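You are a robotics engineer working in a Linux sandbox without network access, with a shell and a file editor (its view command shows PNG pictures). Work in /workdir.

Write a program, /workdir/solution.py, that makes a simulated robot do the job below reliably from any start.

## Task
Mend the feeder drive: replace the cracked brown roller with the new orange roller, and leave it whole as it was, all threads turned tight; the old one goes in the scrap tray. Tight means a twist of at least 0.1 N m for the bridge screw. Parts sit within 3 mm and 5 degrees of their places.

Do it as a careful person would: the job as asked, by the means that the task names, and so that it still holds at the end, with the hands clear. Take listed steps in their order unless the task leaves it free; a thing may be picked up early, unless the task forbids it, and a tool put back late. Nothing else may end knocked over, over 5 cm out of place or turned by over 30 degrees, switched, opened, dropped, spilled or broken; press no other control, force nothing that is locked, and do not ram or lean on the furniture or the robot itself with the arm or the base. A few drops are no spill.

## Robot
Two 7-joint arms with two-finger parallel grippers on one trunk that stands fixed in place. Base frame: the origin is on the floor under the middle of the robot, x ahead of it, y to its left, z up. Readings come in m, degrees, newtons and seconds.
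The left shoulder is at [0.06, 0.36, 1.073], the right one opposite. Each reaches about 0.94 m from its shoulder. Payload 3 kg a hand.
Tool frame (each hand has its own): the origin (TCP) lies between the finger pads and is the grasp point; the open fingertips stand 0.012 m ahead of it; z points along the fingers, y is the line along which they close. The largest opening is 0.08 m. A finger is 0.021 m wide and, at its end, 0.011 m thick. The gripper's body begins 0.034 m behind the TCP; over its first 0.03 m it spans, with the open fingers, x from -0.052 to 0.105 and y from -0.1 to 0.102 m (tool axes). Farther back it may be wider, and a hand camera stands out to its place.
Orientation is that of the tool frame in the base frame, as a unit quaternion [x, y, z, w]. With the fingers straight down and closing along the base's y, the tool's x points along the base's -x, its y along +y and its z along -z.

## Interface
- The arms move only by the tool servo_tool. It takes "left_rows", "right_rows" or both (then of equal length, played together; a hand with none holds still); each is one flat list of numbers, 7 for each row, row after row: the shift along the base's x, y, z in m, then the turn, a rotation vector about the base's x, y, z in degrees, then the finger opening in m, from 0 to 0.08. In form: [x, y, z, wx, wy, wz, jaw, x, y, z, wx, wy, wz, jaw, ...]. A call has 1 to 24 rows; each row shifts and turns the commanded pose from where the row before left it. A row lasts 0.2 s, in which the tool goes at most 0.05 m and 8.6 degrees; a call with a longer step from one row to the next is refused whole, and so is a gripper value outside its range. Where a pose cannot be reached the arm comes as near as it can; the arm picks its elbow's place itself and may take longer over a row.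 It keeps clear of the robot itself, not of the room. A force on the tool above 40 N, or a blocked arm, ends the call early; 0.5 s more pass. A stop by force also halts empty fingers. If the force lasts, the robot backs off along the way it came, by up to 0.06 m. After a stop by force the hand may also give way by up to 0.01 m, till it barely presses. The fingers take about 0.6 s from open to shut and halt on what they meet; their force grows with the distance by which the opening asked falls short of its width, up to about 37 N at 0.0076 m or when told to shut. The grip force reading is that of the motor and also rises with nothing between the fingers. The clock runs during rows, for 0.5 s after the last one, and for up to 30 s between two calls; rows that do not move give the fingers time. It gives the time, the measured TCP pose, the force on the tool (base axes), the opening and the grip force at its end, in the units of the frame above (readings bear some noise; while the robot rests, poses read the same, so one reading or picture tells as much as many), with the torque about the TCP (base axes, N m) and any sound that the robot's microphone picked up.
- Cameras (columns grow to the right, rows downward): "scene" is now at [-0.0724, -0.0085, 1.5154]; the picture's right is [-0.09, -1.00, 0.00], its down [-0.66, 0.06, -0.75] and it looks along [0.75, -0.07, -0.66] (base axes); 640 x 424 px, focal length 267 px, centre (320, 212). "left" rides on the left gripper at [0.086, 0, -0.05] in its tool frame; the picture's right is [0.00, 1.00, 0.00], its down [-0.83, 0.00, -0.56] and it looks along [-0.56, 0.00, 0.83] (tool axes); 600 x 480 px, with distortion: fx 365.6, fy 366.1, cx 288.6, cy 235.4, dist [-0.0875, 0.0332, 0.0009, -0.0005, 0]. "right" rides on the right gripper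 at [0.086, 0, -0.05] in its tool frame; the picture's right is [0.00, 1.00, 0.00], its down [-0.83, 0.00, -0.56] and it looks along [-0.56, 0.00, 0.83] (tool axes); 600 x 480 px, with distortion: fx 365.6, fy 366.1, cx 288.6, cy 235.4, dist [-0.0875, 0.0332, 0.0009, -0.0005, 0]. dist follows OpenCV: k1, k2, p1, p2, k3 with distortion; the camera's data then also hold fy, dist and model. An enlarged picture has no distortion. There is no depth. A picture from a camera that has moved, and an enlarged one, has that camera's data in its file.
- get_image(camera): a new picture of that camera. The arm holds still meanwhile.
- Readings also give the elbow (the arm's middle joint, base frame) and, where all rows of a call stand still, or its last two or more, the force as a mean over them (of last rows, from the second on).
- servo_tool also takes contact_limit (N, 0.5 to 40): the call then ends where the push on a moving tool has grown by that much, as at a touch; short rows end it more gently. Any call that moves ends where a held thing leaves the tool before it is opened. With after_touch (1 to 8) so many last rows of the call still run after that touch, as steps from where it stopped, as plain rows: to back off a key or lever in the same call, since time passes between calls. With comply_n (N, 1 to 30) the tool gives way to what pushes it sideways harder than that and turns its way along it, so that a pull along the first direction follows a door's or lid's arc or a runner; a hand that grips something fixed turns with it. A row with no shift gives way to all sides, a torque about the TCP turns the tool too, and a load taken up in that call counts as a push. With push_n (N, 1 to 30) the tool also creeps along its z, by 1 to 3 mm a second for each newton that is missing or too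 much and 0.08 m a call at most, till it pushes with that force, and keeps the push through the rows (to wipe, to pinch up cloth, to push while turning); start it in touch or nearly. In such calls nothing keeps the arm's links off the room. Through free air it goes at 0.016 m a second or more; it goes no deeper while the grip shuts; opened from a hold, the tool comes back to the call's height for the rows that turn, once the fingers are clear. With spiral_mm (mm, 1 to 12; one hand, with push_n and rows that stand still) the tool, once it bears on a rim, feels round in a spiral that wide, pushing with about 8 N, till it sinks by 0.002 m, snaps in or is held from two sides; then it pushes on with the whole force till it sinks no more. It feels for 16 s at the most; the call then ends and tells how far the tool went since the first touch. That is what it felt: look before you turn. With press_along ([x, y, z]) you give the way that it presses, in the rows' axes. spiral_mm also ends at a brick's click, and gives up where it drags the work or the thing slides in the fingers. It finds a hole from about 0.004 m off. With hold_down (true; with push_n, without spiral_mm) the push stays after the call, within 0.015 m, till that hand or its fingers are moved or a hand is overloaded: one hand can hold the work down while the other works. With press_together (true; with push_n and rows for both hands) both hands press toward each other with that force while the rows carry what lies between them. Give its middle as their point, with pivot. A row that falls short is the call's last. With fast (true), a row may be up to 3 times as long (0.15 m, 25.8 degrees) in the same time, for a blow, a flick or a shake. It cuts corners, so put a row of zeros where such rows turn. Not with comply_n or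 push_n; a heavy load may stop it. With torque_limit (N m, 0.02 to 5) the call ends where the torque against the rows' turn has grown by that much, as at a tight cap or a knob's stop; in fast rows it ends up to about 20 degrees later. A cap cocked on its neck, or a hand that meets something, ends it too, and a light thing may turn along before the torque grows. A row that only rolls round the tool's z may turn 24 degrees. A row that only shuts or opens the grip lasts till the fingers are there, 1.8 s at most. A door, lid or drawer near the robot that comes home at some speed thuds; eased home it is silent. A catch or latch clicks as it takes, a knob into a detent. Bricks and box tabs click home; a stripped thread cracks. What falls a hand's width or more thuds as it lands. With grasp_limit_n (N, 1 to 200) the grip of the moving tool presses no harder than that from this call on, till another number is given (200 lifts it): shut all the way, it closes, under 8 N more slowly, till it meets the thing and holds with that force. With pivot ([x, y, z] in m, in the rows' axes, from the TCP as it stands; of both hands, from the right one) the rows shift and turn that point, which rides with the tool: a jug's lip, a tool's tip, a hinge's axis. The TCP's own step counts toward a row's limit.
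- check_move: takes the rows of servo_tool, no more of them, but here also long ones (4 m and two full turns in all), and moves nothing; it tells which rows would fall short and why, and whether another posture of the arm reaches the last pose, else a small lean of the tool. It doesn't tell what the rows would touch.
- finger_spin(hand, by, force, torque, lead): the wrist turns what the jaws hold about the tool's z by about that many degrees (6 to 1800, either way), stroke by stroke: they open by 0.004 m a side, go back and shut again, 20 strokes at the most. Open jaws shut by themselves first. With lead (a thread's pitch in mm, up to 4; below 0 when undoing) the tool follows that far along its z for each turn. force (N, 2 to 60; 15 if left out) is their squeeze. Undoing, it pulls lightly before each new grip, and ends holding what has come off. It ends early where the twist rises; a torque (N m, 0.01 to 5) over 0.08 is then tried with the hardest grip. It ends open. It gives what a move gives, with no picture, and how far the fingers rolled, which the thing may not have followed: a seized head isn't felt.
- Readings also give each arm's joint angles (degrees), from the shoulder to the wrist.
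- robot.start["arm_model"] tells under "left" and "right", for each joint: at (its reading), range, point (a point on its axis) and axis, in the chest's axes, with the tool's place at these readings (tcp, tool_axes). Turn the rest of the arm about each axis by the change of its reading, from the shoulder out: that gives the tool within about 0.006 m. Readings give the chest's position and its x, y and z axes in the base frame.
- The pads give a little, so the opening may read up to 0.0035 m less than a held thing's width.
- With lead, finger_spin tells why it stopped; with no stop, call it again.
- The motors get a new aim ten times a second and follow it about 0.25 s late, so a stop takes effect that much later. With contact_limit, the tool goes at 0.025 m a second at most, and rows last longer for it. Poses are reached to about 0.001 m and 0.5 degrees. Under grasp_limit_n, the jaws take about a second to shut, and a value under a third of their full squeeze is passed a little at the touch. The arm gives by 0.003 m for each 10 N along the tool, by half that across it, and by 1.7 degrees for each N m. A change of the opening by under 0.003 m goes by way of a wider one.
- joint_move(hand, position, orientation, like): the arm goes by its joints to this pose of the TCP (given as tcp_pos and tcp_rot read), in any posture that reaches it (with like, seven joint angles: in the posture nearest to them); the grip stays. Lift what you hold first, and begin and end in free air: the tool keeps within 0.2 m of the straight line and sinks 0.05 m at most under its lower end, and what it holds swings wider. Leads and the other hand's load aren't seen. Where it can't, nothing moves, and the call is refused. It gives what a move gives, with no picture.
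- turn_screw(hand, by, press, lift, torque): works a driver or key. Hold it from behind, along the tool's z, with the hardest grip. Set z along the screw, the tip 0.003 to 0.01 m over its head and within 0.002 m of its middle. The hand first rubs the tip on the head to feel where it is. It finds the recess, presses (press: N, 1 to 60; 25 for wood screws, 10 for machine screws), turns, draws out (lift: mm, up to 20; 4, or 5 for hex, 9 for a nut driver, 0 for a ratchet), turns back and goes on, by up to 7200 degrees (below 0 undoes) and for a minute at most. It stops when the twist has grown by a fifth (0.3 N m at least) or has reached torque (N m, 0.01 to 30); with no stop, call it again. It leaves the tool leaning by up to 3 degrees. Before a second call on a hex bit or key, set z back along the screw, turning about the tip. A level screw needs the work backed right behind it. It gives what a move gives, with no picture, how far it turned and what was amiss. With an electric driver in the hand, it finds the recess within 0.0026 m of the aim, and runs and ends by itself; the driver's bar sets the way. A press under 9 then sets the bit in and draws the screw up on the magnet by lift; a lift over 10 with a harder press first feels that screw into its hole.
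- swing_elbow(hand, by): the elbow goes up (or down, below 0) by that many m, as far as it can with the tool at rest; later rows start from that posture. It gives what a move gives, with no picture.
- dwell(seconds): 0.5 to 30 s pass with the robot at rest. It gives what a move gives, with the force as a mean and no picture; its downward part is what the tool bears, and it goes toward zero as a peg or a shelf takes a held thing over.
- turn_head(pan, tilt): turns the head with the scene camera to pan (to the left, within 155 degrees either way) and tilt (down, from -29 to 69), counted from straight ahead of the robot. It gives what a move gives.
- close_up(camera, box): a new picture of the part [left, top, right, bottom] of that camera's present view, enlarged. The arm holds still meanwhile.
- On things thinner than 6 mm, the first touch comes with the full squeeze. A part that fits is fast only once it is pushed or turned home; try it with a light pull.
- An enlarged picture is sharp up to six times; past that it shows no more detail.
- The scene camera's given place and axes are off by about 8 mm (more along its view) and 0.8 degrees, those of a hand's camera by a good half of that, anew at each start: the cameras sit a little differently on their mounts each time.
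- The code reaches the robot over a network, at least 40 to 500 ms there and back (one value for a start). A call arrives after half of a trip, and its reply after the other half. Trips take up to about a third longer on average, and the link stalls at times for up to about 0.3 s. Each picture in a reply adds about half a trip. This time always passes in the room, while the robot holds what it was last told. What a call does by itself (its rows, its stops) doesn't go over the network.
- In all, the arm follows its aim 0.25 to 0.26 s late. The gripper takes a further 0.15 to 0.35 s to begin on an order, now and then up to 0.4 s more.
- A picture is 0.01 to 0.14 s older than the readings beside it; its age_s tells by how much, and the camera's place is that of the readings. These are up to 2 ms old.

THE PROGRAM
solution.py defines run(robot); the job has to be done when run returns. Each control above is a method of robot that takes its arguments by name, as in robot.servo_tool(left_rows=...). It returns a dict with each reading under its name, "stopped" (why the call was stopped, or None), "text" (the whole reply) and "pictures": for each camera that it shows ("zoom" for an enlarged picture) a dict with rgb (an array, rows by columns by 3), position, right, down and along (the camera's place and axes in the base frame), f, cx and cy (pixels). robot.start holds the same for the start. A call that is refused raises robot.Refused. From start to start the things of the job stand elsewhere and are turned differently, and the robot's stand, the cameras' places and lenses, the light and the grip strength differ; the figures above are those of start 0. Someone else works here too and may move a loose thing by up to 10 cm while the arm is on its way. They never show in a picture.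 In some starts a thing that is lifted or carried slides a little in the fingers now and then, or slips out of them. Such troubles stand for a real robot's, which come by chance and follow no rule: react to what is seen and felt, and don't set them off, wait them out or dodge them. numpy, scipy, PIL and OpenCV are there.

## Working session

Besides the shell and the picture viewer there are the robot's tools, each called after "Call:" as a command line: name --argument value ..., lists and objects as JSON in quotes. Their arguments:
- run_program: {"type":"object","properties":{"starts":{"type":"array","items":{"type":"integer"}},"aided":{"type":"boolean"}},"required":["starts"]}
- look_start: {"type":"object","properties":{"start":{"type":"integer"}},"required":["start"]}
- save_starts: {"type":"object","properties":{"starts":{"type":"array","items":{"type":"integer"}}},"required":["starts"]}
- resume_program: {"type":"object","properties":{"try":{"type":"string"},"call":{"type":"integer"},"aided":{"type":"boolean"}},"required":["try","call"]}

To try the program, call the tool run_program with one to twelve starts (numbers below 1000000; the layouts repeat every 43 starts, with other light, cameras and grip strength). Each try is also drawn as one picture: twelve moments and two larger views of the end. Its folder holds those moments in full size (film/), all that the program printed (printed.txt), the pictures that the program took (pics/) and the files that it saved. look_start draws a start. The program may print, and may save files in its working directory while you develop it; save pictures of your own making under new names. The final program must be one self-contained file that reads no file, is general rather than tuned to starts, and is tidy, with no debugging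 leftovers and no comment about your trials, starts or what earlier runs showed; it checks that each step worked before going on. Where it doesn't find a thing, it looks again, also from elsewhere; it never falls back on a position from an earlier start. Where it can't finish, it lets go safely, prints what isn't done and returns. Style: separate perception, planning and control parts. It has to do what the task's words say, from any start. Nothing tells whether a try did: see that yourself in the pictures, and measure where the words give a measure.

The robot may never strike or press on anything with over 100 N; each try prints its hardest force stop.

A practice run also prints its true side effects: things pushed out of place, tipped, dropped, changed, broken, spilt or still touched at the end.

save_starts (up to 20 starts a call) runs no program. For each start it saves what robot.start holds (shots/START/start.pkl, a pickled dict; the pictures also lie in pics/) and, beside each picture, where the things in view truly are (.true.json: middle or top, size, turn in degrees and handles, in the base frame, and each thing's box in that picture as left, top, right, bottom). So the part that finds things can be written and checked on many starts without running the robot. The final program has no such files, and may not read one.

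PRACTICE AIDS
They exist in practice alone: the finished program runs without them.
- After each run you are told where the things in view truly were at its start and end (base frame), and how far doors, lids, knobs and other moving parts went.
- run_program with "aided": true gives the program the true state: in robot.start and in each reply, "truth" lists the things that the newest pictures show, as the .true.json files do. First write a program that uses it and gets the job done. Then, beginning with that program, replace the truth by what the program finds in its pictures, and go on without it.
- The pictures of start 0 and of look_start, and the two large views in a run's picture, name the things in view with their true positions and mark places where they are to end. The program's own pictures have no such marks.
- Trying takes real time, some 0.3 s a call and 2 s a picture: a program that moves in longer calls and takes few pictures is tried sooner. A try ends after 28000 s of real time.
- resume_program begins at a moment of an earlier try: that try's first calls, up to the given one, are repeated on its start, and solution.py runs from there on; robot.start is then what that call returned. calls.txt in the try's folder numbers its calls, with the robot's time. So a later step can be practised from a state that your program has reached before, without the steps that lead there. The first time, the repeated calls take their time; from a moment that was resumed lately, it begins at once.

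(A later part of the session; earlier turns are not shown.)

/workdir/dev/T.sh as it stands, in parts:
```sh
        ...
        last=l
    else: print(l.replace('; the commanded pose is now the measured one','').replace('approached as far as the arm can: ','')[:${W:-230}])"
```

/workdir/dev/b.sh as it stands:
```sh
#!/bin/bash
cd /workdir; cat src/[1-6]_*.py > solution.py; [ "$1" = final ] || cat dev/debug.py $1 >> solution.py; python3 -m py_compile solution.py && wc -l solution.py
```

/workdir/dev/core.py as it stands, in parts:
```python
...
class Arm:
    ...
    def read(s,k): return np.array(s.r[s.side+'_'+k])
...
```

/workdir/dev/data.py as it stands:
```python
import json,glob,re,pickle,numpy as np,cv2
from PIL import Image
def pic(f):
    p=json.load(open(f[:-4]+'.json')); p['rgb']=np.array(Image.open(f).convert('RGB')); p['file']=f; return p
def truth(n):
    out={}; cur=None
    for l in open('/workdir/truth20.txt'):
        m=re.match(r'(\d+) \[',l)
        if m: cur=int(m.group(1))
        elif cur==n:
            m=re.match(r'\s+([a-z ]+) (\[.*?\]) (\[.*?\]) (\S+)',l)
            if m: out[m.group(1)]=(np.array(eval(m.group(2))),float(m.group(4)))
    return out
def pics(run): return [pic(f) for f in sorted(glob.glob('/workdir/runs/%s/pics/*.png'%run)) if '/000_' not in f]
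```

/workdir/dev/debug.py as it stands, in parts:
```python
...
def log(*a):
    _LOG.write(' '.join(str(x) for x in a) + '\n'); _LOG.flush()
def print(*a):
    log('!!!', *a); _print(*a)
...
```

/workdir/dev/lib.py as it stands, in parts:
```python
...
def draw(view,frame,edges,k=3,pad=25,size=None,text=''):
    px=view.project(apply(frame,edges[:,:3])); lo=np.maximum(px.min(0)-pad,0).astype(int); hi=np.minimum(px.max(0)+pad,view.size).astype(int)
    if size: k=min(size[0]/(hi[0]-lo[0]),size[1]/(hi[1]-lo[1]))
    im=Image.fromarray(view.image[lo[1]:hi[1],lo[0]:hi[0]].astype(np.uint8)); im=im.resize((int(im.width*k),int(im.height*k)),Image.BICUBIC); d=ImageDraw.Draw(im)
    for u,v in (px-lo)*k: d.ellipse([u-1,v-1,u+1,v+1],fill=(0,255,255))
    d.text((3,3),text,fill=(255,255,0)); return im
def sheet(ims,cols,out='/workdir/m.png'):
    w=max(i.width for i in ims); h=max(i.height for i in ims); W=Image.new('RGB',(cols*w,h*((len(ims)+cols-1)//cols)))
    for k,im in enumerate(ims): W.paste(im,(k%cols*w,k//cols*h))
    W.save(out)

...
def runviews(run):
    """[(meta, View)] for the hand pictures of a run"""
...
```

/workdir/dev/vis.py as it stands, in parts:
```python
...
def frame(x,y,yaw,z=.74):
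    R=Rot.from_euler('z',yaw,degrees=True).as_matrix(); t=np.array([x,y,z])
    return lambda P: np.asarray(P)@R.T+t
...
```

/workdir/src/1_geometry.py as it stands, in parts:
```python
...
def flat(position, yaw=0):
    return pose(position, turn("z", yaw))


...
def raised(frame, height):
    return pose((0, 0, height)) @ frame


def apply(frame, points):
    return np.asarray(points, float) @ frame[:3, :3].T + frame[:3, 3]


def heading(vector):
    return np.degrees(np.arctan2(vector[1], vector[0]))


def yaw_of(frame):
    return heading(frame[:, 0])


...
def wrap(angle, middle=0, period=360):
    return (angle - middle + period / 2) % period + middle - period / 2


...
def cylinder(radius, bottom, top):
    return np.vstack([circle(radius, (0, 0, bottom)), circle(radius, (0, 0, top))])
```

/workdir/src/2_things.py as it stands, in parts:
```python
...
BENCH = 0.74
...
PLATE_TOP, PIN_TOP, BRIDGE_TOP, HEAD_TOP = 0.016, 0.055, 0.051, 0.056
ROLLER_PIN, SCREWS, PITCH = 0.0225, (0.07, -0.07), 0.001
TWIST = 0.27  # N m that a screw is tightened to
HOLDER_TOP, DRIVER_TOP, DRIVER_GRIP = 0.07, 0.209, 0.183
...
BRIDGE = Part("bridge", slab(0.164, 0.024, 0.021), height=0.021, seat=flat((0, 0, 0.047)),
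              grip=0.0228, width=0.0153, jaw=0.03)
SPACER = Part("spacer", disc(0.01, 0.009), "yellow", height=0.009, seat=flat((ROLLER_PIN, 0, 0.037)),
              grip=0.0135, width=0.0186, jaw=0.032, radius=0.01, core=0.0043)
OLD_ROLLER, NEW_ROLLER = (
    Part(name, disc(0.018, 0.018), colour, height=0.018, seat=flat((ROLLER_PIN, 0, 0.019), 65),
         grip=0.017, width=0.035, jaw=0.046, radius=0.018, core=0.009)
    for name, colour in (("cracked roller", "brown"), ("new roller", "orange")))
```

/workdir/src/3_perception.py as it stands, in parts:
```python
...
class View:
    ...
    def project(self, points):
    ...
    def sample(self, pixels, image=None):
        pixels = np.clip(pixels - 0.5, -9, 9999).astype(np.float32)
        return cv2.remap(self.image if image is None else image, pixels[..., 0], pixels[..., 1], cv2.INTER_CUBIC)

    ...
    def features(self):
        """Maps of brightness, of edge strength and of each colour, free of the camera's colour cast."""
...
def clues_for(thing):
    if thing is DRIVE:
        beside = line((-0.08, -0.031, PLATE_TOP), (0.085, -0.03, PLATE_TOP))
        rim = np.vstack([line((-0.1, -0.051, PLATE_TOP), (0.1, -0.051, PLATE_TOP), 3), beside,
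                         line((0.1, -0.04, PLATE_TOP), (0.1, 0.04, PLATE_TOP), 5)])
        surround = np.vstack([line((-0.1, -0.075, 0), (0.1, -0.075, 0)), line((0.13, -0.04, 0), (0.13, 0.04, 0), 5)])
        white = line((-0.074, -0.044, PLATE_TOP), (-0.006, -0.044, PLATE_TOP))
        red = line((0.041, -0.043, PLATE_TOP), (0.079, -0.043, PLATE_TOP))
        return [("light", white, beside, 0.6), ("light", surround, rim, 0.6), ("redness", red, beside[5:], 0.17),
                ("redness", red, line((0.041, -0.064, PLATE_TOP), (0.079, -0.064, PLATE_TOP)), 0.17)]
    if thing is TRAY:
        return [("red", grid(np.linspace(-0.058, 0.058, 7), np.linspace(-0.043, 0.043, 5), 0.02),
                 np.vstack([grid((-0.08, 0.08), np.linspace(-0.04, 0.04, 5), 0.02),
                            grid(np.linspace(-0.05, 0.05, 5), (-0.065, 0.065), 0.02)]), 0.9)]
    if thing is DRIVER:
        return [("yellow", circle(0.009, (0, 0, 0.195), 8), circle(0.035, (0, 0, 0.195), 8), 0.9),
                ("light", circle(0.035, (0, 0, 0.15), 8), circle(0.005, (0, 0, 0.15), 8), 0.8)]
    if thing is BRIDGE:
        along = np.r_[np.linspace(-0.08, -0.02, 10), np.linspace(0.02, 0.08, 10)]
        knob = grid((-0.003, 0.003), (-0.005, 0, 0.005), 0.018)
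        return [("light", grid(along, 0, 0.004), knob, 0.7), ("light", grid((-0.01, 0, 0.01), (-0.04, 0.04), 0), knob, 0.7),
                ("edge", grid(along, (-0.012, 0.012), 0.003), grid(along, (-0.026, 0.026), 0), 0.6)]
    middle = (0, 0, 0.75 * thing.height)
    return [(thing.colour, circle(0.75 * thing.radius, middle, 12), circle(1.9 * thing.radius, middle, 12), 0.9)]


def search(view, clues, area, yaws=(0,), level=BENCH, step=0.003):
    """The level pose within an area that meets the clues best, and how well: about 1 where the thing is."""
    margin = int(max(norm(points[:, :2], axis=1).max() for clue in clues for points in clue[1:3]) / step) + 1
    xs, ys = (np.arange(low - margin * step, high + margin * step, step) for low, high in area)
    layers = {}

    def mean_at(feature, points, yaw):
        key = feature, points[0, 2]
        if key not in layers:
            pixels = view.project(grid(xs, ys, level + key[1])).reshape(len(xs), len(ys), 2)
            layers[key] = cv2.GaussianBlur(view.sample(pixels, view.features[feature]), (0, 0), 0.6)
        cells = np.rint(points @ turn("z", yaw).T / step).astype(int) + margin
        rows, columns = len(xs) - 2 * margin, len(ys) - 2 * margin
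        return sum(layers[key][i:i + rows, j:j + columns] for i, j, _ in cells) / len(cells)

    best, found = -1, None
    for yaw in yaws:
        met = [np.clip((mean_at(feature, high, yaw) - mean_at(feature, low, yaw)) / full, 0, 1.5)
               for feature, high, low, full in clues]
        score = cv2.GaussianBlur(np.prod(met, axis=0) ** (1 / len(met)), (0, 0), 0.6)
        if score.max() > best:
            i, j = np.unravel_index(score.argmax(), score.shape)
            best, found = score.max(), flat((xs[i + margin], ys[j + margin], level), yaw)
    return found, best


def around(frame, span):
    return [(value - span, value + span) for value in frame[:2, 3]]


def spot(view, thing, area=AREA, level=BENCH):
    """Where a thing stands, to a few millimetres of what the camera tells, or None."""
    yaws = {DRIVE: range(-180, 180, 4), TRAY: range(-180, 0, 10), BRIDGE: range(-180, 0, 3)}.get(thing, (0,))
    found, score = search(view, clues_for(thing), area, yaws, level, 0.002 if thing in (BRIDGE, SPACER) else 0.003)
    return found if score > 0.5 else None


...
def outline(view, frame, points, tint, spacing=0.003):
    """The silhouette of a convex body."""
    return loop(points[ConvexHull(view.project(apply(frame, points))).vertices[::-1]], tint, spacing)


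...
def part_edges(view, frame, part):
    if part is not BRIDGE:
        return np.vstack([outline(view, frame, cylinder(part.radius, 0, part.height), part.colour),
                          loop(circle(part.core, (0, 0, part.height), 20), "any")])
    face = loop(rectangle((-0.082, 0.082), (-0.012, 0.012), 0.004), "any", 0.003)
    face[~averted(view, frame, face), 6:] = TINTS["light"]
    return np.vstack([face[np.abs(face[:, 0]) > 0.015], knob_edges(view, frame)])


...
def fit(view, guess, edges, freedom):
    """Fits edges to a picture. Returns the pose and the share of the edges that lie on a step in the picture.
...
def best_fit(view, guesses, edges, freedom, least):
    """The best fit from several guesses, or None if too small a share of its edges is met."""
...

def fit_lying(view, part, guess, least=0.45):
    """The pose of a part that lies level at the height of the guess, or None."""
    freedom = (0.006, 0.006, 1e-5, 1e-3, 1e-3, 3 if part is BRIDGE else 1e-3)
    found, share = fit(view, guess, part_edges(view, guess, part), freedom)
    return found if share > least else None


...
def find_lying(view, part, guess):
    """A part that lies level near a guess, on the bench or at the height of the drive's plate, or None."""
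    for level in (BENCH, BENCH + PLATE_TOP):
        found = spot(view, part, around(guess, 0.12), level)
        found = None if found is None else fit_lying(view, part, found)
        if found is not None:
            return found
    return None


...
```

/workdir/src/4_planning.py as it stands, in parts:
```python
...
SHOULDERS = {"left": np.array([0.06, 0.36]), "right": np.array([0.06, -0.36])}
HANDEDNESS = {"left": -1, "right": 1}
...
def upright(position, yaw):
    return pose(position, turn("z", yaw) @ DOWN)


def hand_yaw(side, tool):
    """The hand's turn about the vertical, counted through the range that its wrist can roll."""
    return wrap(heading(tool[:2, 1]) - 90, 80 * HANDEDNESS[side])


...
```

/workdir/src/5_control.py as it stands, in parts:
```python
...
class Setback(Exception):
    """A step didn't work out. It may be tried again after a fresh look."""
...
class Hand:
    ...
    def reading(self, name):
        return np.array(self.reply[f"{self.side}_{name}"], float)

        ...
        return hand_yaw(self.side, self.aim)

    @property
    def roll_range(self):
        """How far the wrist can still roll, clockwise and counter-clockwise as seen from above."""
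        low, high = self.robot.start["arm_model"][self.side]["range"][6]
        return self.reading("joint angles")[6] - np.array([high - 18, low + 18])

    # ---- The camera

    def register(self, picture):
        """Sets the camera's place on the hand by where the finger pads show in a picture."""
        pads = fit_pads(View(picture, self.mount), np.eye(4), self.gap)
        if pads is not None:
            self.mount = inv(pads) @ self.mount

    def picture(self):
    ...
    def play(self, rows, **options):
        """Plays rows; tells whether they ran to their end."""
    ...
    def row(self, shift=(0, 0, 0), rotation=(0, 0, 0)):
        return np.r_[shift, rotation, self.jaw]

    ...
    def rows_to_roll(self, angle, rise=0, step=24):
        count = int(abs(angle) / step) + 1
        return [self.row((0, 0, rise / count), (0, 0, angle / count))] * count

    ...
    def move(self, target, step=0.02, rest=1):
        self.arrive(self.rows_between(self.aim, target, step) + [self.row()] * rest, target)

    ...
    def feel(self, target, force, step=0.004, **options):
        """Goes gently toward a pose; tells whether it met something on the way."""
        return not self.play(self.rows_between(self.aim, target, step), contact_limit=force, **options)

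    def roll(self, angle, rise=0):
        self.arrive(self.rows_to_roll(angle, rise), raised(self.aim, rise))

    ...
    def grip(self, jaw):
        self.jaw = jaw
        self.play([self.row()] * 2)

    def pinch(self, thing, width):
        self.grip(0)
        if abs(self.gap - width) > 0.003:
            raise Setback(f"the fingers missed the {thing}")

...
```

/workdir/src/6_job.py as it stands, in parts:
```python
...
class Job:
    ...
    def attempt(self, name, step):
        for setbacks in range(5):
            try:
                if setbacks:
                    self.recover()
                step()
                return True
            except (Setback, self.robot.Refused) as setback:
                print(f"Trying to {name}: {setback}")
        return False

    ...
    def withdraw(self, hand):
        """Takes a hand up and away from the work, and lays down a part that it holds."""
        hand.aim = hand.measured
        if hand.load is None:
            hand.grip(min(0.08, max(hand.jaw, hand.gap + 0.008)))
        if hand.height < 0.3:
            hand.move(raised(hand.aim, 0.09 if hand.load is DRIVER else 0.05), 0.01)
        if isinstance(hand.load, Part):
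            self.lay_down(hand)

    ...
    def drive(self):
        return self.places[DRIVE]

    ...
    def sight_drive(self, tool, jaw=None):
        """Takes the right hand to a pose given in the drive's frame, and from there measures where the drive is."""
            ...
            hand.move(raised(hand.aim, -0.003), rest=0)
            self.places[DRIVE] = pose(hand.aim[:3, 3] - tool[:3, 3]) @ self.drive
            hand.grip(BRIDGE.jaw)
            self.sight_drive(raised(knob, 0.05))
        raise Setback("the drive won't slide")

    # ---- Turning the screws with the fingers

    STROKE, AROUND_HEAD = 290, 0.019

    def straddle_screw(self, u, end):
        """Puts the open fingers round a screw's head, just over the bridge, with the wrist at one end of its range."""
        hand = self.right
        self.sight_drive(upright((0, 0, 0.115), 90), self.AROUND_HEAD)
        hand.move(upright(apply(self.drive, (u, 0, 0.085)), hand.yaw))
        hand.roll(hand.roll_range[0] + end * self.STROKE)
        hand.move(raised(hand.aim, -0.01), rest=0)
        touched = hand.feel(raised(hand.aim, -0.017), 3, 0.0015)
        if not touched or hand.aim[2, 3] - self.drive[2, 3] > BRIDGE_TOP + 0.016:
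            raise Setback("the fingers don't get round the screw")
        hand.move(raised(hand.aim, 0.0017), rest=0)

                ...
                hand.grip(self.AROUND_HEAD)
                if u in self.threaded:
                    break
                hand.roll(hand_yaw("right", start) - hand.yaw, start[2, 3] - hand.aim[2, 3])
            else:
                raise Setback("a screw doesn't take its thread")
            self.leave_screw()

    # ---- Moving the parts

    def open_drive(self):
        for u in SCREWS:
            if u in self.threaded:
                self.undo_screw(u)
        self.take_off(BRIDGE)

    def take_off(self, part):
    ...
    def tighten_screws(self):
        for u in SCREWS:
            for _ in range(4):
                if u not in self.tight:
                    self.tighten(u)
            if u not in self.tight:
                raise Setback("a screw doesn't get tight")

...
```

```bash
cd /workdir; for s in 0 1 2 4 6 7 9; do echo "== $s"; grep -v "T:" runs/038_start$s/log.txt | grep -E "stopped on its way|missed the screw|40 N" -B2 | grep -v "^--" | sed 's/run_in_screws/R/; s/straddle_screw/S/; s/; the commanded pose is now the measured one//; s/Trying to//' | cut -c1-215 | head -8; done; grep -h "out of reach" runs/038_start{0,1,9}/log.txt | cut -c1-260 | awk 'NR%6==1' | head
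```

```text
== 0
320 r R.grip t656 [ 691.8 -124.   805.3] y-57/0.4 F [0.6, 0.2, 0.1] Mz -0.02 g 0.0186 
321 r R.roll t659 [ 691.  -124.7  807.8] y233/0.5 F [0.2, -0.1, 0.5] Mz -0.04 g 0.0186 
322 r R.grip t660 [ 692.3 -123.9  808.4] y232/0.5 F [-0.7, 0.7, 1.1] Mz -0.01 g 0.0001 stopped in row 2 (right hand): the force on the tool passed its limit at 40 N (the readings are from after the stop)
!!!  run in the screws: the fingers missed the screw
363 r R.screw_holds t729 [ 689.3 -125.8  805.5] y225/0.5 F [-1.0, -0.8, -1.0] Mz -0.02 g 0.009 
364 r R.screw_holds.move t732 [ 689.6 -125.   807.9] y225/0.6 F [0.1, 0.9, -0.3] Mz 0.01 g 0.0001 stopped in row 5 (right hand): the held thing left the tool
!!!  run in the screws: the right hand was stopped on its way
== 1
224 r R.screw_holds t476 [ 651.5 -152.9  806.8] y-96/0.4 F [-0.9, -2.2, 0.1] Mz -0.01 g 0.0091 
225 r R.screw_holds.move t477 [ 653.7 -153.   808. ] y-96/0.5 F [0.1, 0.3, 0.5] Mz 0.0 g 0.0 stopped in row 5 (right hand): the held thing left the tool
!!!  run in the screws: the right hand was stopped on its way
245 r R.roll t520 [ 649.  -153.5  808.2] y254/0.1 F [-0.1, -0.3, -0.2] Mz 0.03 g 0.0197 
246 r R.grip t521 [ 649.  -153.6  808.7] y254/0.1 F [-0.7, 0.0, 1.4] Mz 0.03 g 0.0 
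!!!  run in the screws: the fingers missed the screw
== 2
255 r R.roll t523 [670.2  96.  805.1] y227/0.4 F [-0.1, 0.1, 0.9] Mz -0.01 g 0.0188 
256 r R.grip t524 [669.3  96.5 807.6] y226/0.2 F [-2.5, -0.5, 5.9] Mz 0.04 g 0.0 
!!!  run in the screws: the fingers missed the screw
258 r recover.withdraw.grip t527 [669.5  96.  806.7] y226/0.2 F [2.4, -0.8, -0.2] Mz -0.03 g 0.0097 
259 r recover.withdraw.move t528 [669.9  96.4 819. ] y226/0.2 F [-0.2, 0.1, 0.3] Mz 0.02 g 0.0081 stopped in row 3 (right hand): the held thing left the tool
!!!  run in the screws: the right hand was stopped on its way
== 4
191 r R.grip t435 [ 672.  -115.7  806.8] y-87/0.4 F [-0.6, 0.8, 0.2] Mz 0.04 g 0.019 
192 r R.roll t439 [ 671.8 -116.7  807.2] y204/0.5 F [0.0, 0.0, 0.5] Mz 0.02 g 0.019 
193 r R.grip t440 [ 673.5 -115.4  807.4] y203/0.3 F [0.2, 0.3, 0.8] Mz 0.01 g 0.0003 stopped in row 2 (right hand): the force on the tool passed its limit at 40 N (the readings are from after the stop)
!!!  run in the screws: the fingers missed the screw
== 6
230 r R.grip t505 [ 688.1 -116.8  805.3] y-75/0.4 F [0.4, -0.5, 0.1] Mz 0.02 g 0.0192 
231 r R.roll t508 [ 686.8 -118.3  806.2] y216/0.1 F [0.3, 0.6, -0.5] Mz -0.02 g 0.0192 
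232 r R.grip t510 [ 688.7 -117.8  807.3] y215/0.1 F [-0.4, -0.8, 1.5] Mz 0.02 g 0.0001 stopped in row 2 (right hand): the force on the tool passed its limit at 40 N (the readings are from after the stop)
!!!  run in the screws: the fingers missed the screw
== 7
54 r open_drive.undo_screw.grip t126 [650.5  40.2 804.9] y-60/0.3 F [-1.1, -0.8, 0.3] Mz -0.01 g 0.0095 
55 r open_drive.undo_screw.roll t130 [649.4  40.8 808.3] y206/0.3 F [-0.1, -0.3, -0.3] Mz -0.04 g 0.0 stopped in row 13 (right hand): the held thing left the tool
!!!  undo the screws and take off the bridge: the right hand was stopped on its way
== 9
235 r R.roll t474 [ 730.1 -138.1  808.3] y226/0.3 F [0.7, 0.1, 0.4] Mz 0.0 g 0.0192 
236 r R.grip t475 [ 730.1 -138.2  808.1] y225/0.3 F [1.2, -0.2, 0.3] Mz -0.02 g 0.0 
!!!  run in the screws: the fingers missed the screw
257 r R.roll t519 [ 729.9 -135.7  806.8] y256/0.3 F [0.0, 0.4, 0.6] Mz 0.02 g 0.019 
258 r R.grip t520 [ 729.8 -135.7  806.9] y256/0.3 F [0.1, 0.6, 0.4] Mz 0.01 g 0.0093 
259 r R t521 [ 730.7 -136.7  807.9] y228/0.4 F [-0.3, -0.5, 0.1] Mz 0.01 g 0.0 right hand out of reach, approached as far as the arm can: row 2 (row 2: joint 7 at its end (1 is at the shoulder); short by 0.001 m and
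264 r R.roll t527 [ 729.9 -136.3  807.4] y227/0.5 F [0.6, -0.3, -0.7] Mz 0.01 g 0.019 right hand out of reach, approached as far as the arm can: row 1 (row 1: joint 7 at its end (1 is at the shoulder); short by 0.00
265 r R.grip t528 [ 729.9 -136.3  807.5] y227/0.5 F [-0.5, 0.0, 0.5] Mz 0.03 g 0.0004 
348 r run_in_screws.roll t712 [ 689.1 -125.6  805.5] y225/0.6 F [0.5, 0.1, 0.1] Mz 0.0 g 0.019 right hand out of reach, approached as far as the arm can: row 2 (row 2: joint 7 at its end (1 is at the shoulder); short by 0.0 m and 14.0 degrees)
360 r run_in_screws.roll t726 [ 689.3 -125.8  805.5] y225/0.6 F [0.5, -0.5, 0.2] Mz 0.03 g 0.0191 right hand out of reach, approached as far as the arm can: row 1 (row 1: joint 7 at its end (1 is at the shoulder); short by 0.0 m and 19.0 degrees)
377 r leave.travel t751 [ 689.6 -124.7  986.9] y226/0.5 F [-0.8, 0.1, 0.4] Mz 0.04 g 0.0163 right hand out of reach, approached as far as the arm can: row 1 (row 1: joint 7 at its end (1 is at the shoulder); short by 0.014 m and 8.0 degrees)
263 r survey.overviews.travel t550 [ 616.3 -201.7 1058.9] y212/0.6 F [0.3, -0.5, 0.9] Mz -0.01 g 0.0239 right hand out of reach, approached as far as the arm can: row 3 (row 3: joint 2, 7 at its end (1 is at the shoulder); short by 0.011 m and 8.0 degrees)
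264 r run_in_screws.roll t527 [ 729.9 -136.3  807.4] y227/0.5 F [0.6, -0.3, -0.7] Mz 0.01 g 0.019 right hand out of reach, approached as far as the arm can: row 1 (row 1: joint 7 at its end (1 is at the shoulder); short by 0.001 m and 19.0 degrees)
281 r leave.withdraw.move t550 [ 724.  -131.5 1007.7] y228/0.5 F [1.0, -0.3, -0.6] Mz 0.01 g 0.0241 right hand out of reach, approached as far as the arm can: row 1 (row 1: joint 7 at its end (1 is at the shoulder); short by 0.006 m and 0.0 degrees)
```

```bash
cd /workdir; python3 - <<'EOF'
p='src/6_job.py'; s=open(p).read()
a=s.index("    STROKE, AROUND_HEAD"); b=s.index("    # ---- Moving the parts")
s=s[:a]+'''    def straddle_screw(self, u, roll):
        """Puts the open fingers round a screw's head, just over the bridge, the wrist rolled so far from its middle."""
        hand = self.right
        self.sight_drive(upright((0, 0, 0.115), 90), AROUND_HEAD)
        hand.move(upright(apply(self.drive, (u, 0, 0.085)), hand.yaw))
        hand.roll(hand.roll_to_middle + roll)
        hand.move(raised(hand.aim, -0.01), rest=0)
        touched = hand.feel(raised(hand.aim, -0.017), 3, 0.0015)
        if not touched or hand.aim[2, 3] - self.drive[2, 3] > BRIDGE_TOP + 0.016:
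            raise Setback("the fingers don't get round the screw")
        hand.move(raised(hand.aim, 0.0004), rest=0)

    def screw_holds(self):
        """Pulls lightly at the screw in the fingers."""
        hand = self.right
        hand.play([hand.row()] * 3)
        resting = hand.reading("wrist_force")[2]
        hand.move(raised(hand.aim, 0.002), rest=4)
        pull = resting - hand.reading("wrist_force")[2]
        hand.move(raised(hand.aim, -0.002), rest=0)
        return pull > 2.5

    def leave_screw(self):
        hand = self.right
        hand.move(raised(hand.aim, 0.03), rest=0)
        hand.roll(hand_yaw("right", self.drive @ upright((0, 0, 0), 90)) - hand.yaw)

    def undo_screw(self, u):
        hand, lead = self.right, PITCH * STROKE / 360
        self.straddle_screw(u, -STROKE / 2)
        for strokes in range(1, 11):
            hand.pinch("screw", HEAD_WIDTH)
            hand.roll(STROKE, lead)
            if strokes >= 6 and not self.screw_holds():
                self.threaded.discard(u)
            hand.grip(AROUND_HEAD)
            if u not in self.threaded:
                return self.leave_screw()
            hand.roll(-STROKE, -lead)
        raise Setback("a screw doesn't come out")

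    def run_in_screw(self, u):
        hand, lead = self.right, PITCH * STROKE / 360
        self.straddle_screw(u, STROKE / 2)
        start, yaw = raised(hand.aim, lead / 2), hand.yaw
        for strokes in range(1, 9):
            hand.roll(yaw - hand.yaw, start[2, 3] - hand.aim[2, 3])
            hand.pinch("screw", HEAD_WIDTH)
            free = hand.play(hand.rows_to_roll(-STROKE, -lead), torque_limit=0.13)
            if u not in self.threaded and (strokes >= 3 or not free) and self.screw_holds():
                self.threaded.add(u)
            hand.grip(AROUND_HEAD)
            if u in self.threaded and not free:
                break
        self.leave_screw()
        if u not in self.threaded:
            raise Setback("a screw doesn't take its thread")

    def run_in_screws(self):
        for u in SCREWS:
            if u not in self.threaded:
                self.run_in_screw(u)

'''+s[b:]
s=s.replace("hand.grip(min(0.08, max(hand.jaw, hand.gap + 0.008)))","hand.grip(max(hand.jaw, AROUND_HEAD) if hand.jaw else min(0.08, max(hand.gap + 0.01, AROUND_HEAD)))")
s=s.replace("""            for _ in range(4):
                if u not in self.tight:""","""            for _ in range(5):
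                if u not in self.tight:""")
open(p,'w').write(s)
p='src/2_things.py'; s=open(p).read()
s=s.replace("TWIST = 0.27","HEAD_WIDTH, AROUND_HEAD = 0.0095, 0.019  # openings of the fingers on a screw's head and round it\nSTROKE = 244  # what the fingers turn a screw by in one grip\nTWIST = 0.27")
open(p,'w').write(s)
p='src/5_control.py'; s=open(p).read()
a=s.index("    def roll_range"); b=s.index("    # ---- The camera")
s=s[:a]+'''    def roll_to_middle(self):
        """The turn about the vertical that brings the right wrist to the middle of its range."""
        return self.reading("joint angles")[6] - np.mean(self.robot.start["arm_model"][self.side]["range"][6])

'''+s[b:]
open(p,'w').write(s)
p='src/4_planning.py'; s=open(p).read()
s=s.replace("return wrap(heading(tool[:2, 1]) - 90, 80 * HANDEDNESS[side])","return wrap(heading(tool[:2, 1]) - 90, heading(tool[:2, 3] - SHOULDERS[side]) + 45 * HANDEDNESS[side])")
open(p,'w').write(s)
EOF
for s in 1 2; do grep "isn't where" -B8 runs/038_start$s/log.txt | sed -E 's/^ +T:.*((bridges|rollerc) [^;]*).*/   T \1/' | cut -c1-150 | grep -v T:; done
```

```text
126 l scrap_old_roller.pick_up.travel t267 [673.2  40.6 853.4] y-15/0.1 F [0.2, -0.1, 1.0] Mz 0.03 g 0.0563 
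127 l scrap_old_roller.pick_up.travel t268 [673.6  39.8 806.7] y-15/0.1 F [-0.1, 0.1, -0.2] Mz -0.01 g 0.0563 
128 get_image left scrap_old_roller.pick_up
   T rollerc [675, 40, 749] 176.0/0
      search brown [678.  40. 740.] y0 q0.97
      fit fit_lying [674.9  41.2 740. ] y0.0/0.0 q0.42 d [-3.1  1.2 -0. ]
      search brown [663.  43. 756.] y0 q0.91
      fit fit_lying [667.4  45.5 756. ] y-0.0/0.0 q0.16 d [4.4 2.5 0. ]
!!! Trying to put the cracked roller in the scrap tray: the cracked roller isn't where it was
===== 163 put on the bridge
164 r put_on.pick_up.travel t328 [ 673.5 -170.1  810.5] y90/0.4 F [0.5, -0.1, -0.1] Mz 0.01 g 0.0397 
165 get_image right put_on.pick_up
   T rollerc [799, 249, 753] -171.0/0
      search light [ 677. -182.  740.] y-12 q1.04
      fit fit_lying [ 677.3 -180.8  740. ] y-10.2/0.0 q0.13 d [0.1 1.3 0. ]
      search light [ 675. -194.  756.] y-165 q0.94
      fit fit_lying [ 679.3 -187.5  756. ] y-164.7/0.0 q0.14 d [-5.8 -5.2  0. ]
!!! Trying to put on the bridge: the bridge isn't where it was
--
      search light [ 668. -170.  740.] y-180 q1.29
172 r put_on.pick_up.travel t354 [ 668.2 -171.7  814.3] y90/0.1 F [-0.5, 0.9, -0.2] Mz 0.01 g 0.0397 
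173 get_image right put_on.pick_up
   T rollerc [799, 249, 753] -171.0/0
      search light [ 662. -106.  740.] y-69 q0.95
      fit fit_lying [ 656.3 -101.   740. ] y-70.5/0.0 q0.11 d [-6.7 -3.6  0. ]
      search light [ 662. -128.  756.] y-75 q0.96
      fit fit_lying [ 655.2 -125.6  756. ] y-76.2/0.0 q0.15 d [-4.1 -5.9  0. ]
!!! Trying to put on the bridge: the bridge isn't where it was
```

```bash
cd /workdir; cat > dev/t16.py <<'EOF'
exec(open('/workdir/dev/lib.py').read())
ims=[]
for run,ns,part in (('038_start1',(128,),OLD_ROLLER),('038_start2',(165,173),BRIDGE)):
  for m,v in runviews(run):
    if m['n'] in ns:
        g=m['places'][part.name]; E=part_edges(v,g,part); T,q=fit(v,g,E,(0.006, 0.006, 1e-5, 1e-3, 1e-3, 3)); ims.append(draw(v,T,E,size=(600,480),pad=300 if part is BRIDGE else 40,text='%s %.2f'%(v.file[-13:],q)))
sheet(ims,3)
EOF
python3 dev/t16.py
```

```text
(no output)
```

View /workdir/m.png

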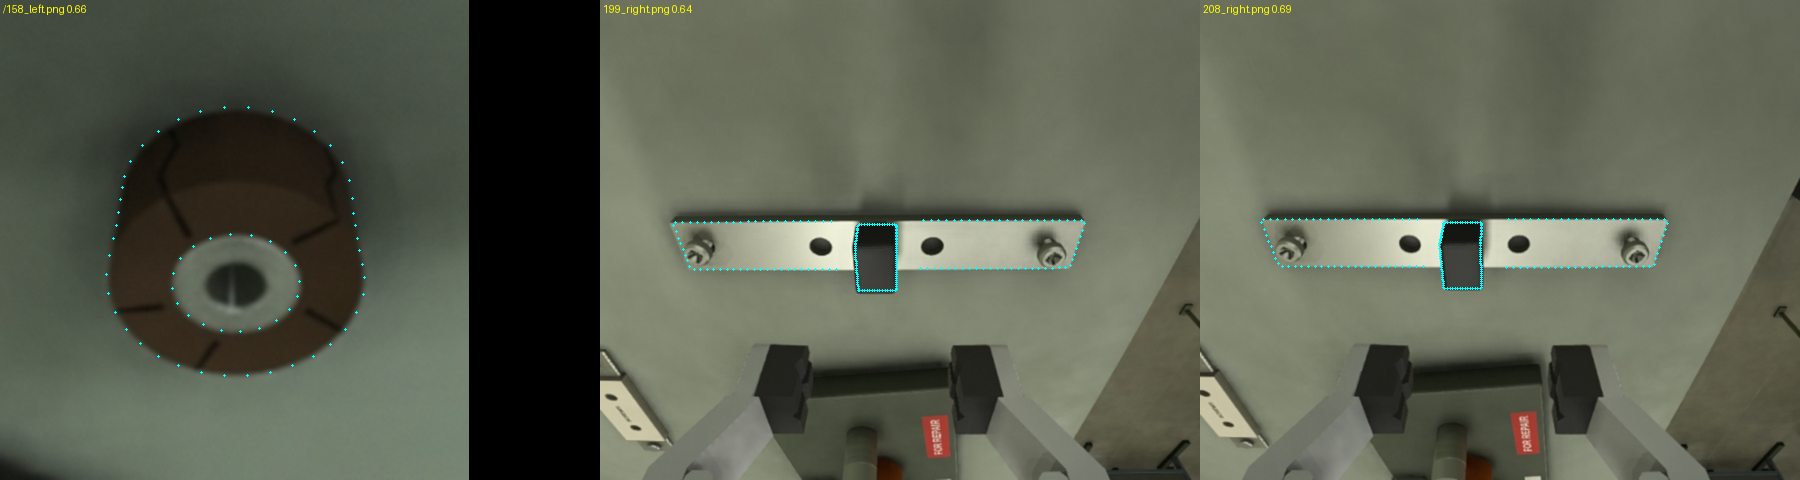

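```bash
cd /workdir; python3 - <<'EOF'
p='src/3_perception.py'; s=open(p).read()
s=s.replace('''            layers[key] = cv2.GaussianBlur(view.sample(pixels, view.features[feature]), (0, 0), 0.6)
''','''            image = cv2.dilate(view.features[feature], cell) if feature == "edge" else view.features[feature]
            layers[key] = cv2.GaussianBlur(view.sample(pixels, cv2.blur(image, cell.shape)), (0, 0), 0.6)
''')
s=s.replace('''    layers = {}

    def mean_at''','''    distance = norm(view.frame[:3, 3] - (xs.mean(), ys.mean(), level))
    cell, layers = np.ones([int(step * view.focal[0] / distance / 2) * 2 + 1] * 2, np.uint8), {}

    def mean_at''')
s=s.replace('''def fit_lying(view, part, guess, least=0.45):
    """The pose of a part that lies level at the height of the guess, or None."""
    freedom = (0.006, 0.006, 1e-5, 1e-3, 1e-3, 3 if part is BRIDGE else 1e-3)
    found, share = fit(view, guess, part_edges(view, guess, part), freedom)
    return found if share > least else None
''','''def fit_lying(view, part, guess, least=0.42):
    """The pose of a part that lies level at the height of the guess, or None."""
    guesses = [guess @ flat((0, 0, 0), yaw) for yaw in ((0, 1.5, -1.5, 3, -3) if part is BRIDGE else (0,))]
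    freedom = (0.008, 0.008, 0.0003, 1e-3, 1e-3, 3 if part is BRIDGE else 1e-3)
    return best_fit(view, guesses, part_edges(view, guess, part), freedom, least)
''')
s=s.replace('''    for level in (BENCH, BENCH + PLATE_TOP):
        found = spot(view, part, around(guess, 0.12), level)
        found = None if found is None else fit_lying(view, part, found)
        if found is not None:
            return found
    return None
''','''    found = fit_lying(view, part, guess)
    for level in (BENCH, BENCH + PLATE_TOP):
        if found is None:
            found = spot(view, part, around(guess, 0.12), level)
            found = None if found is None else fit_lying(view, part, found)
    return found
''')
s=s.replace("outline(view, frame, cylinder(part.radius, 0, part.height), part.colour)","outline(view, frame, cylinder(part.radius - 0.0002, 0.0003, part.height - 0.0003), part.colour)")
open(p,'w').write(s)
EOF
cat > dev/t17.py <<'EOF'
exec(open('/workdir/dev/lib.py').read())
P={p.name:p for p in (BRIDGE,SPACER,OLD_ROLLER,NEW_ROLLER)}; TN={'bridge':'steel bridge','spacer':'brass spacer','cracked roller':'cracked brown roller','new roller':'new orange roller'}
for run in sorted(glob.glob('/workdir/runs/%s*'%sys.argv[1])):
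  out=[]
  for m,v in runviews(run.split('/')[-1]):
    if m['who'].endswith('pick_up'):
        name=min((n for n in P if n in m['places']),key=lambda n:norm(m['places'][n][:2,3]-m['aim'][:2,3])); part=P[name]; g=m['places'][name]
        yaws=range(-180,0,3) if part is BRIDGE else (0,)
        T,q=search(v,clues_for(part),around(g,.12),yaws,BENCH,.002 if part in(BRIDGE,SPACER) else .003)
        F,q2=fit(v,T,part_edges(v,T,part),(0.008, 0.008, 0.0003, 1e-3, 1e-3, 3 if part is BRIDGE else 1e-3))
        t=[t for t in m['truth'] or [] if t['name']==TN[name]]
        out.append('%s %.2f/%.2f %s'%(name[:3],q,q2,np.round((F[:2,3]-t[0]['centre'][:2])*1e3,1) if t else np.round((F-g)[:2,3]*1e3)))
  print(run[-7:],' | '.join(out))
EOF
python3 dev/t17.py 038; dev/b.sh
```

```text
_start0 cra 0.94/1.00 [ 0.2 -1.3] | new 0.93/0.98 [ 1.1 -1.7] | new 0.94/0.78 [-0.2 -0.5] | spa 1.07/0.74 [-1.   0.6] | bri 1.08/0.59 [-0.4 -0.4]
_start1 cra 0.96/0.75 [0.3 1.1] | cra 0.94/0.77 [-0.1 -0.1] | new 0.95/0.75 [-0.  -2.6] | new 0.92/0.81 [ 0.5 -1.2] | spa 1.05/0.93 [ 0.  -0.4] | bri 1.22/0.70 [-0.4 -0.5] | bri 1.20/0.53 [0.9 0.4]
_start2 cra 0.95/0.77 [ 0.6 -0.7] | new 0.96/0.81 [-1.8 -0.9] | spa 1.06/0.66 [ 0.3 -0.1] | bri 1.06/0.17 [ 1.9 -4. ] | bri 1.07/0.15 [ -1.1 -12.2] | bri 1.06/0.23 [ 0.6 -4.4]
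_start3 cra 0.94/0.73 [-0.3 -0.4] | new 0.94/0.98 [-0.2  0.8] | spa 1.05/0.93 [-1.3 -0. ] | bri 1.09/0.64 [ 0.6 -0.7]
_start4 cra 0.97/0.73 [-1.1  0.2] | new 0.95/0.98 [-0.8 -0.5] | spa 1.06/0.93 [ 0.9 -0.8] | bri 1.13/0.71 [-0.4 -1.4]
_start6 cra 0.94/1.00 [-1.1 -0.8] | new 0.94/0.94 [ 0.8 -1. ] | spa 1.07/0.74 [0.6 0.2] | bri 1.33/0.66 [ 0.6 -0.6]
_start7 cra 0.96/0.78 [-1.1 -1.3] | new 0.95/0.97 [-0.3 -0. ] | spa 1.06/0.95 [-0.4 -1.4] | bri 1.30/0.63 [0.4 1.2]
_start9 cra 0.94/0.88 [ 0.3 -0.1] | new 0.95/0.98 [-0.2 -0.2] | spa 1.05/0.91 [-0.8 -1.2] | bri 1.34/0.65 [0.2 0.4]
1348 solution.py
```

```bash
cd /workdir; cat > dev/t18.py <<'EOF'
exec(open('/workdir/dev/lib.py').read())
for m,v in runviews('038_start2'):
    if m['n'] in (165,173):
        g=fit_lying(v,BRIDGE,m['places']['bridge']); print(g[:3,3],yaw_of(g))
        T,q=search(v,clues_for(BRIDGE),around(g,.12),range(-180,0,3),BENCH,.002); print(T[:3,3],yaw_of(T),q)
        for F in (g,T):
          print([ (round(float(v.sample(v.project(apply(F,h))[None],v.features[f]).mean()),2), round(float(v.sample(v.project(apply(F,l))[None],v.features[f]).mean()),2)) for f,h,l,full in clues_for(BRIDGE)])
EOF
python3 dev/t18.py
```

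```text
[ 0.6774 -0.1703  0.7413] -0.07425156099443758
[ 0.6774 -0.1803  0.74  ] -168.0 1.0549095
[(-0.09, -0.67), (-0.08, -0.67), (0.83, 0.05)]
[(-0.0, -1.23), (-0.16, -1.23), (0.4, 0.11)]
[ 0.6761 -0.1703  0.7398] 179.8869748614771
[ 0.6741 -0.1823  0.74  ] -12.0 1.073632
[(-0.05, -0.6), (-0.05, -0.6), (0.9, 0.05)]
[(0.04, -1.28), (-0.22, -1.28), (0.45, 0.1)]
```

```bash
cd /workdir; sed -i 's/grid(along, 0, 0.004), knob, 0.7), ("light", grid((-0.01, 0, 0.01), (-0.04, 0.04), 0), knob, 0.7)/grid(along, 0, 0.004), knob, 0.4), ("light", grid((-0.01, 0, 0.01), (-0.04, 0.04), 0), knob, 0.4)/; s/grid(along, (-0.026, 0.026), 0), 0.6)/grid(along, (-0.026, 0.026), 0), 0.9)/' src/3_perception.py; python3 dev/t17.py 038 | grep -o "bri[^|]*" | tr '\n' ' '; cat > dev/S.py <<'EOF'
# summary of a run
import sys,glob,re
for d in sorted(glob.glob('/workdir/runs/%s*'%sys.argv[1]),key=lambda d:int(d.split('start')[1])):
    L=open(d+'/log.txt').read().split('\n'); n=0; out=[]
    for l in L:
        m=re.match(r'(\d+) ',l)
        if m: n=int(m.group(1))
        if l.startswith('!!!') and 'mended' not in l: out.append('%d:%s'%(n,l[4:].replace('Trying to ','')))
        if '40 N' in l: out.append('%d:40N'%n)
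    print(d.split('_')[-1],*out,sep='\n   ' if len(out)>1 else ' ')
EOF
dev/b.sh
```

```text
bri 1.21/0.59 [-0.4 -0.4] bri 1.22/0.70 [-0.4 -0.5]  bri 1.22/0.53 [0.9 0.4] bri 1.22/0.72 [ 1.4 -0.3]  bri 1.20/0.69 [ 0.1 -0.3]  bri 1.21/0.71 [-0.4 -0.9] bri 1.22/0.72 [ 1.5 -0.7] bri 1.22/0.71 [-0.4 -1.4] bri 1.18/0.66 [ 0.6 -0.6] bri 1.18/0.63 [0.4 1.2] bri 1.19/0.65 [0.2 0.4] 1348 solution.py
```

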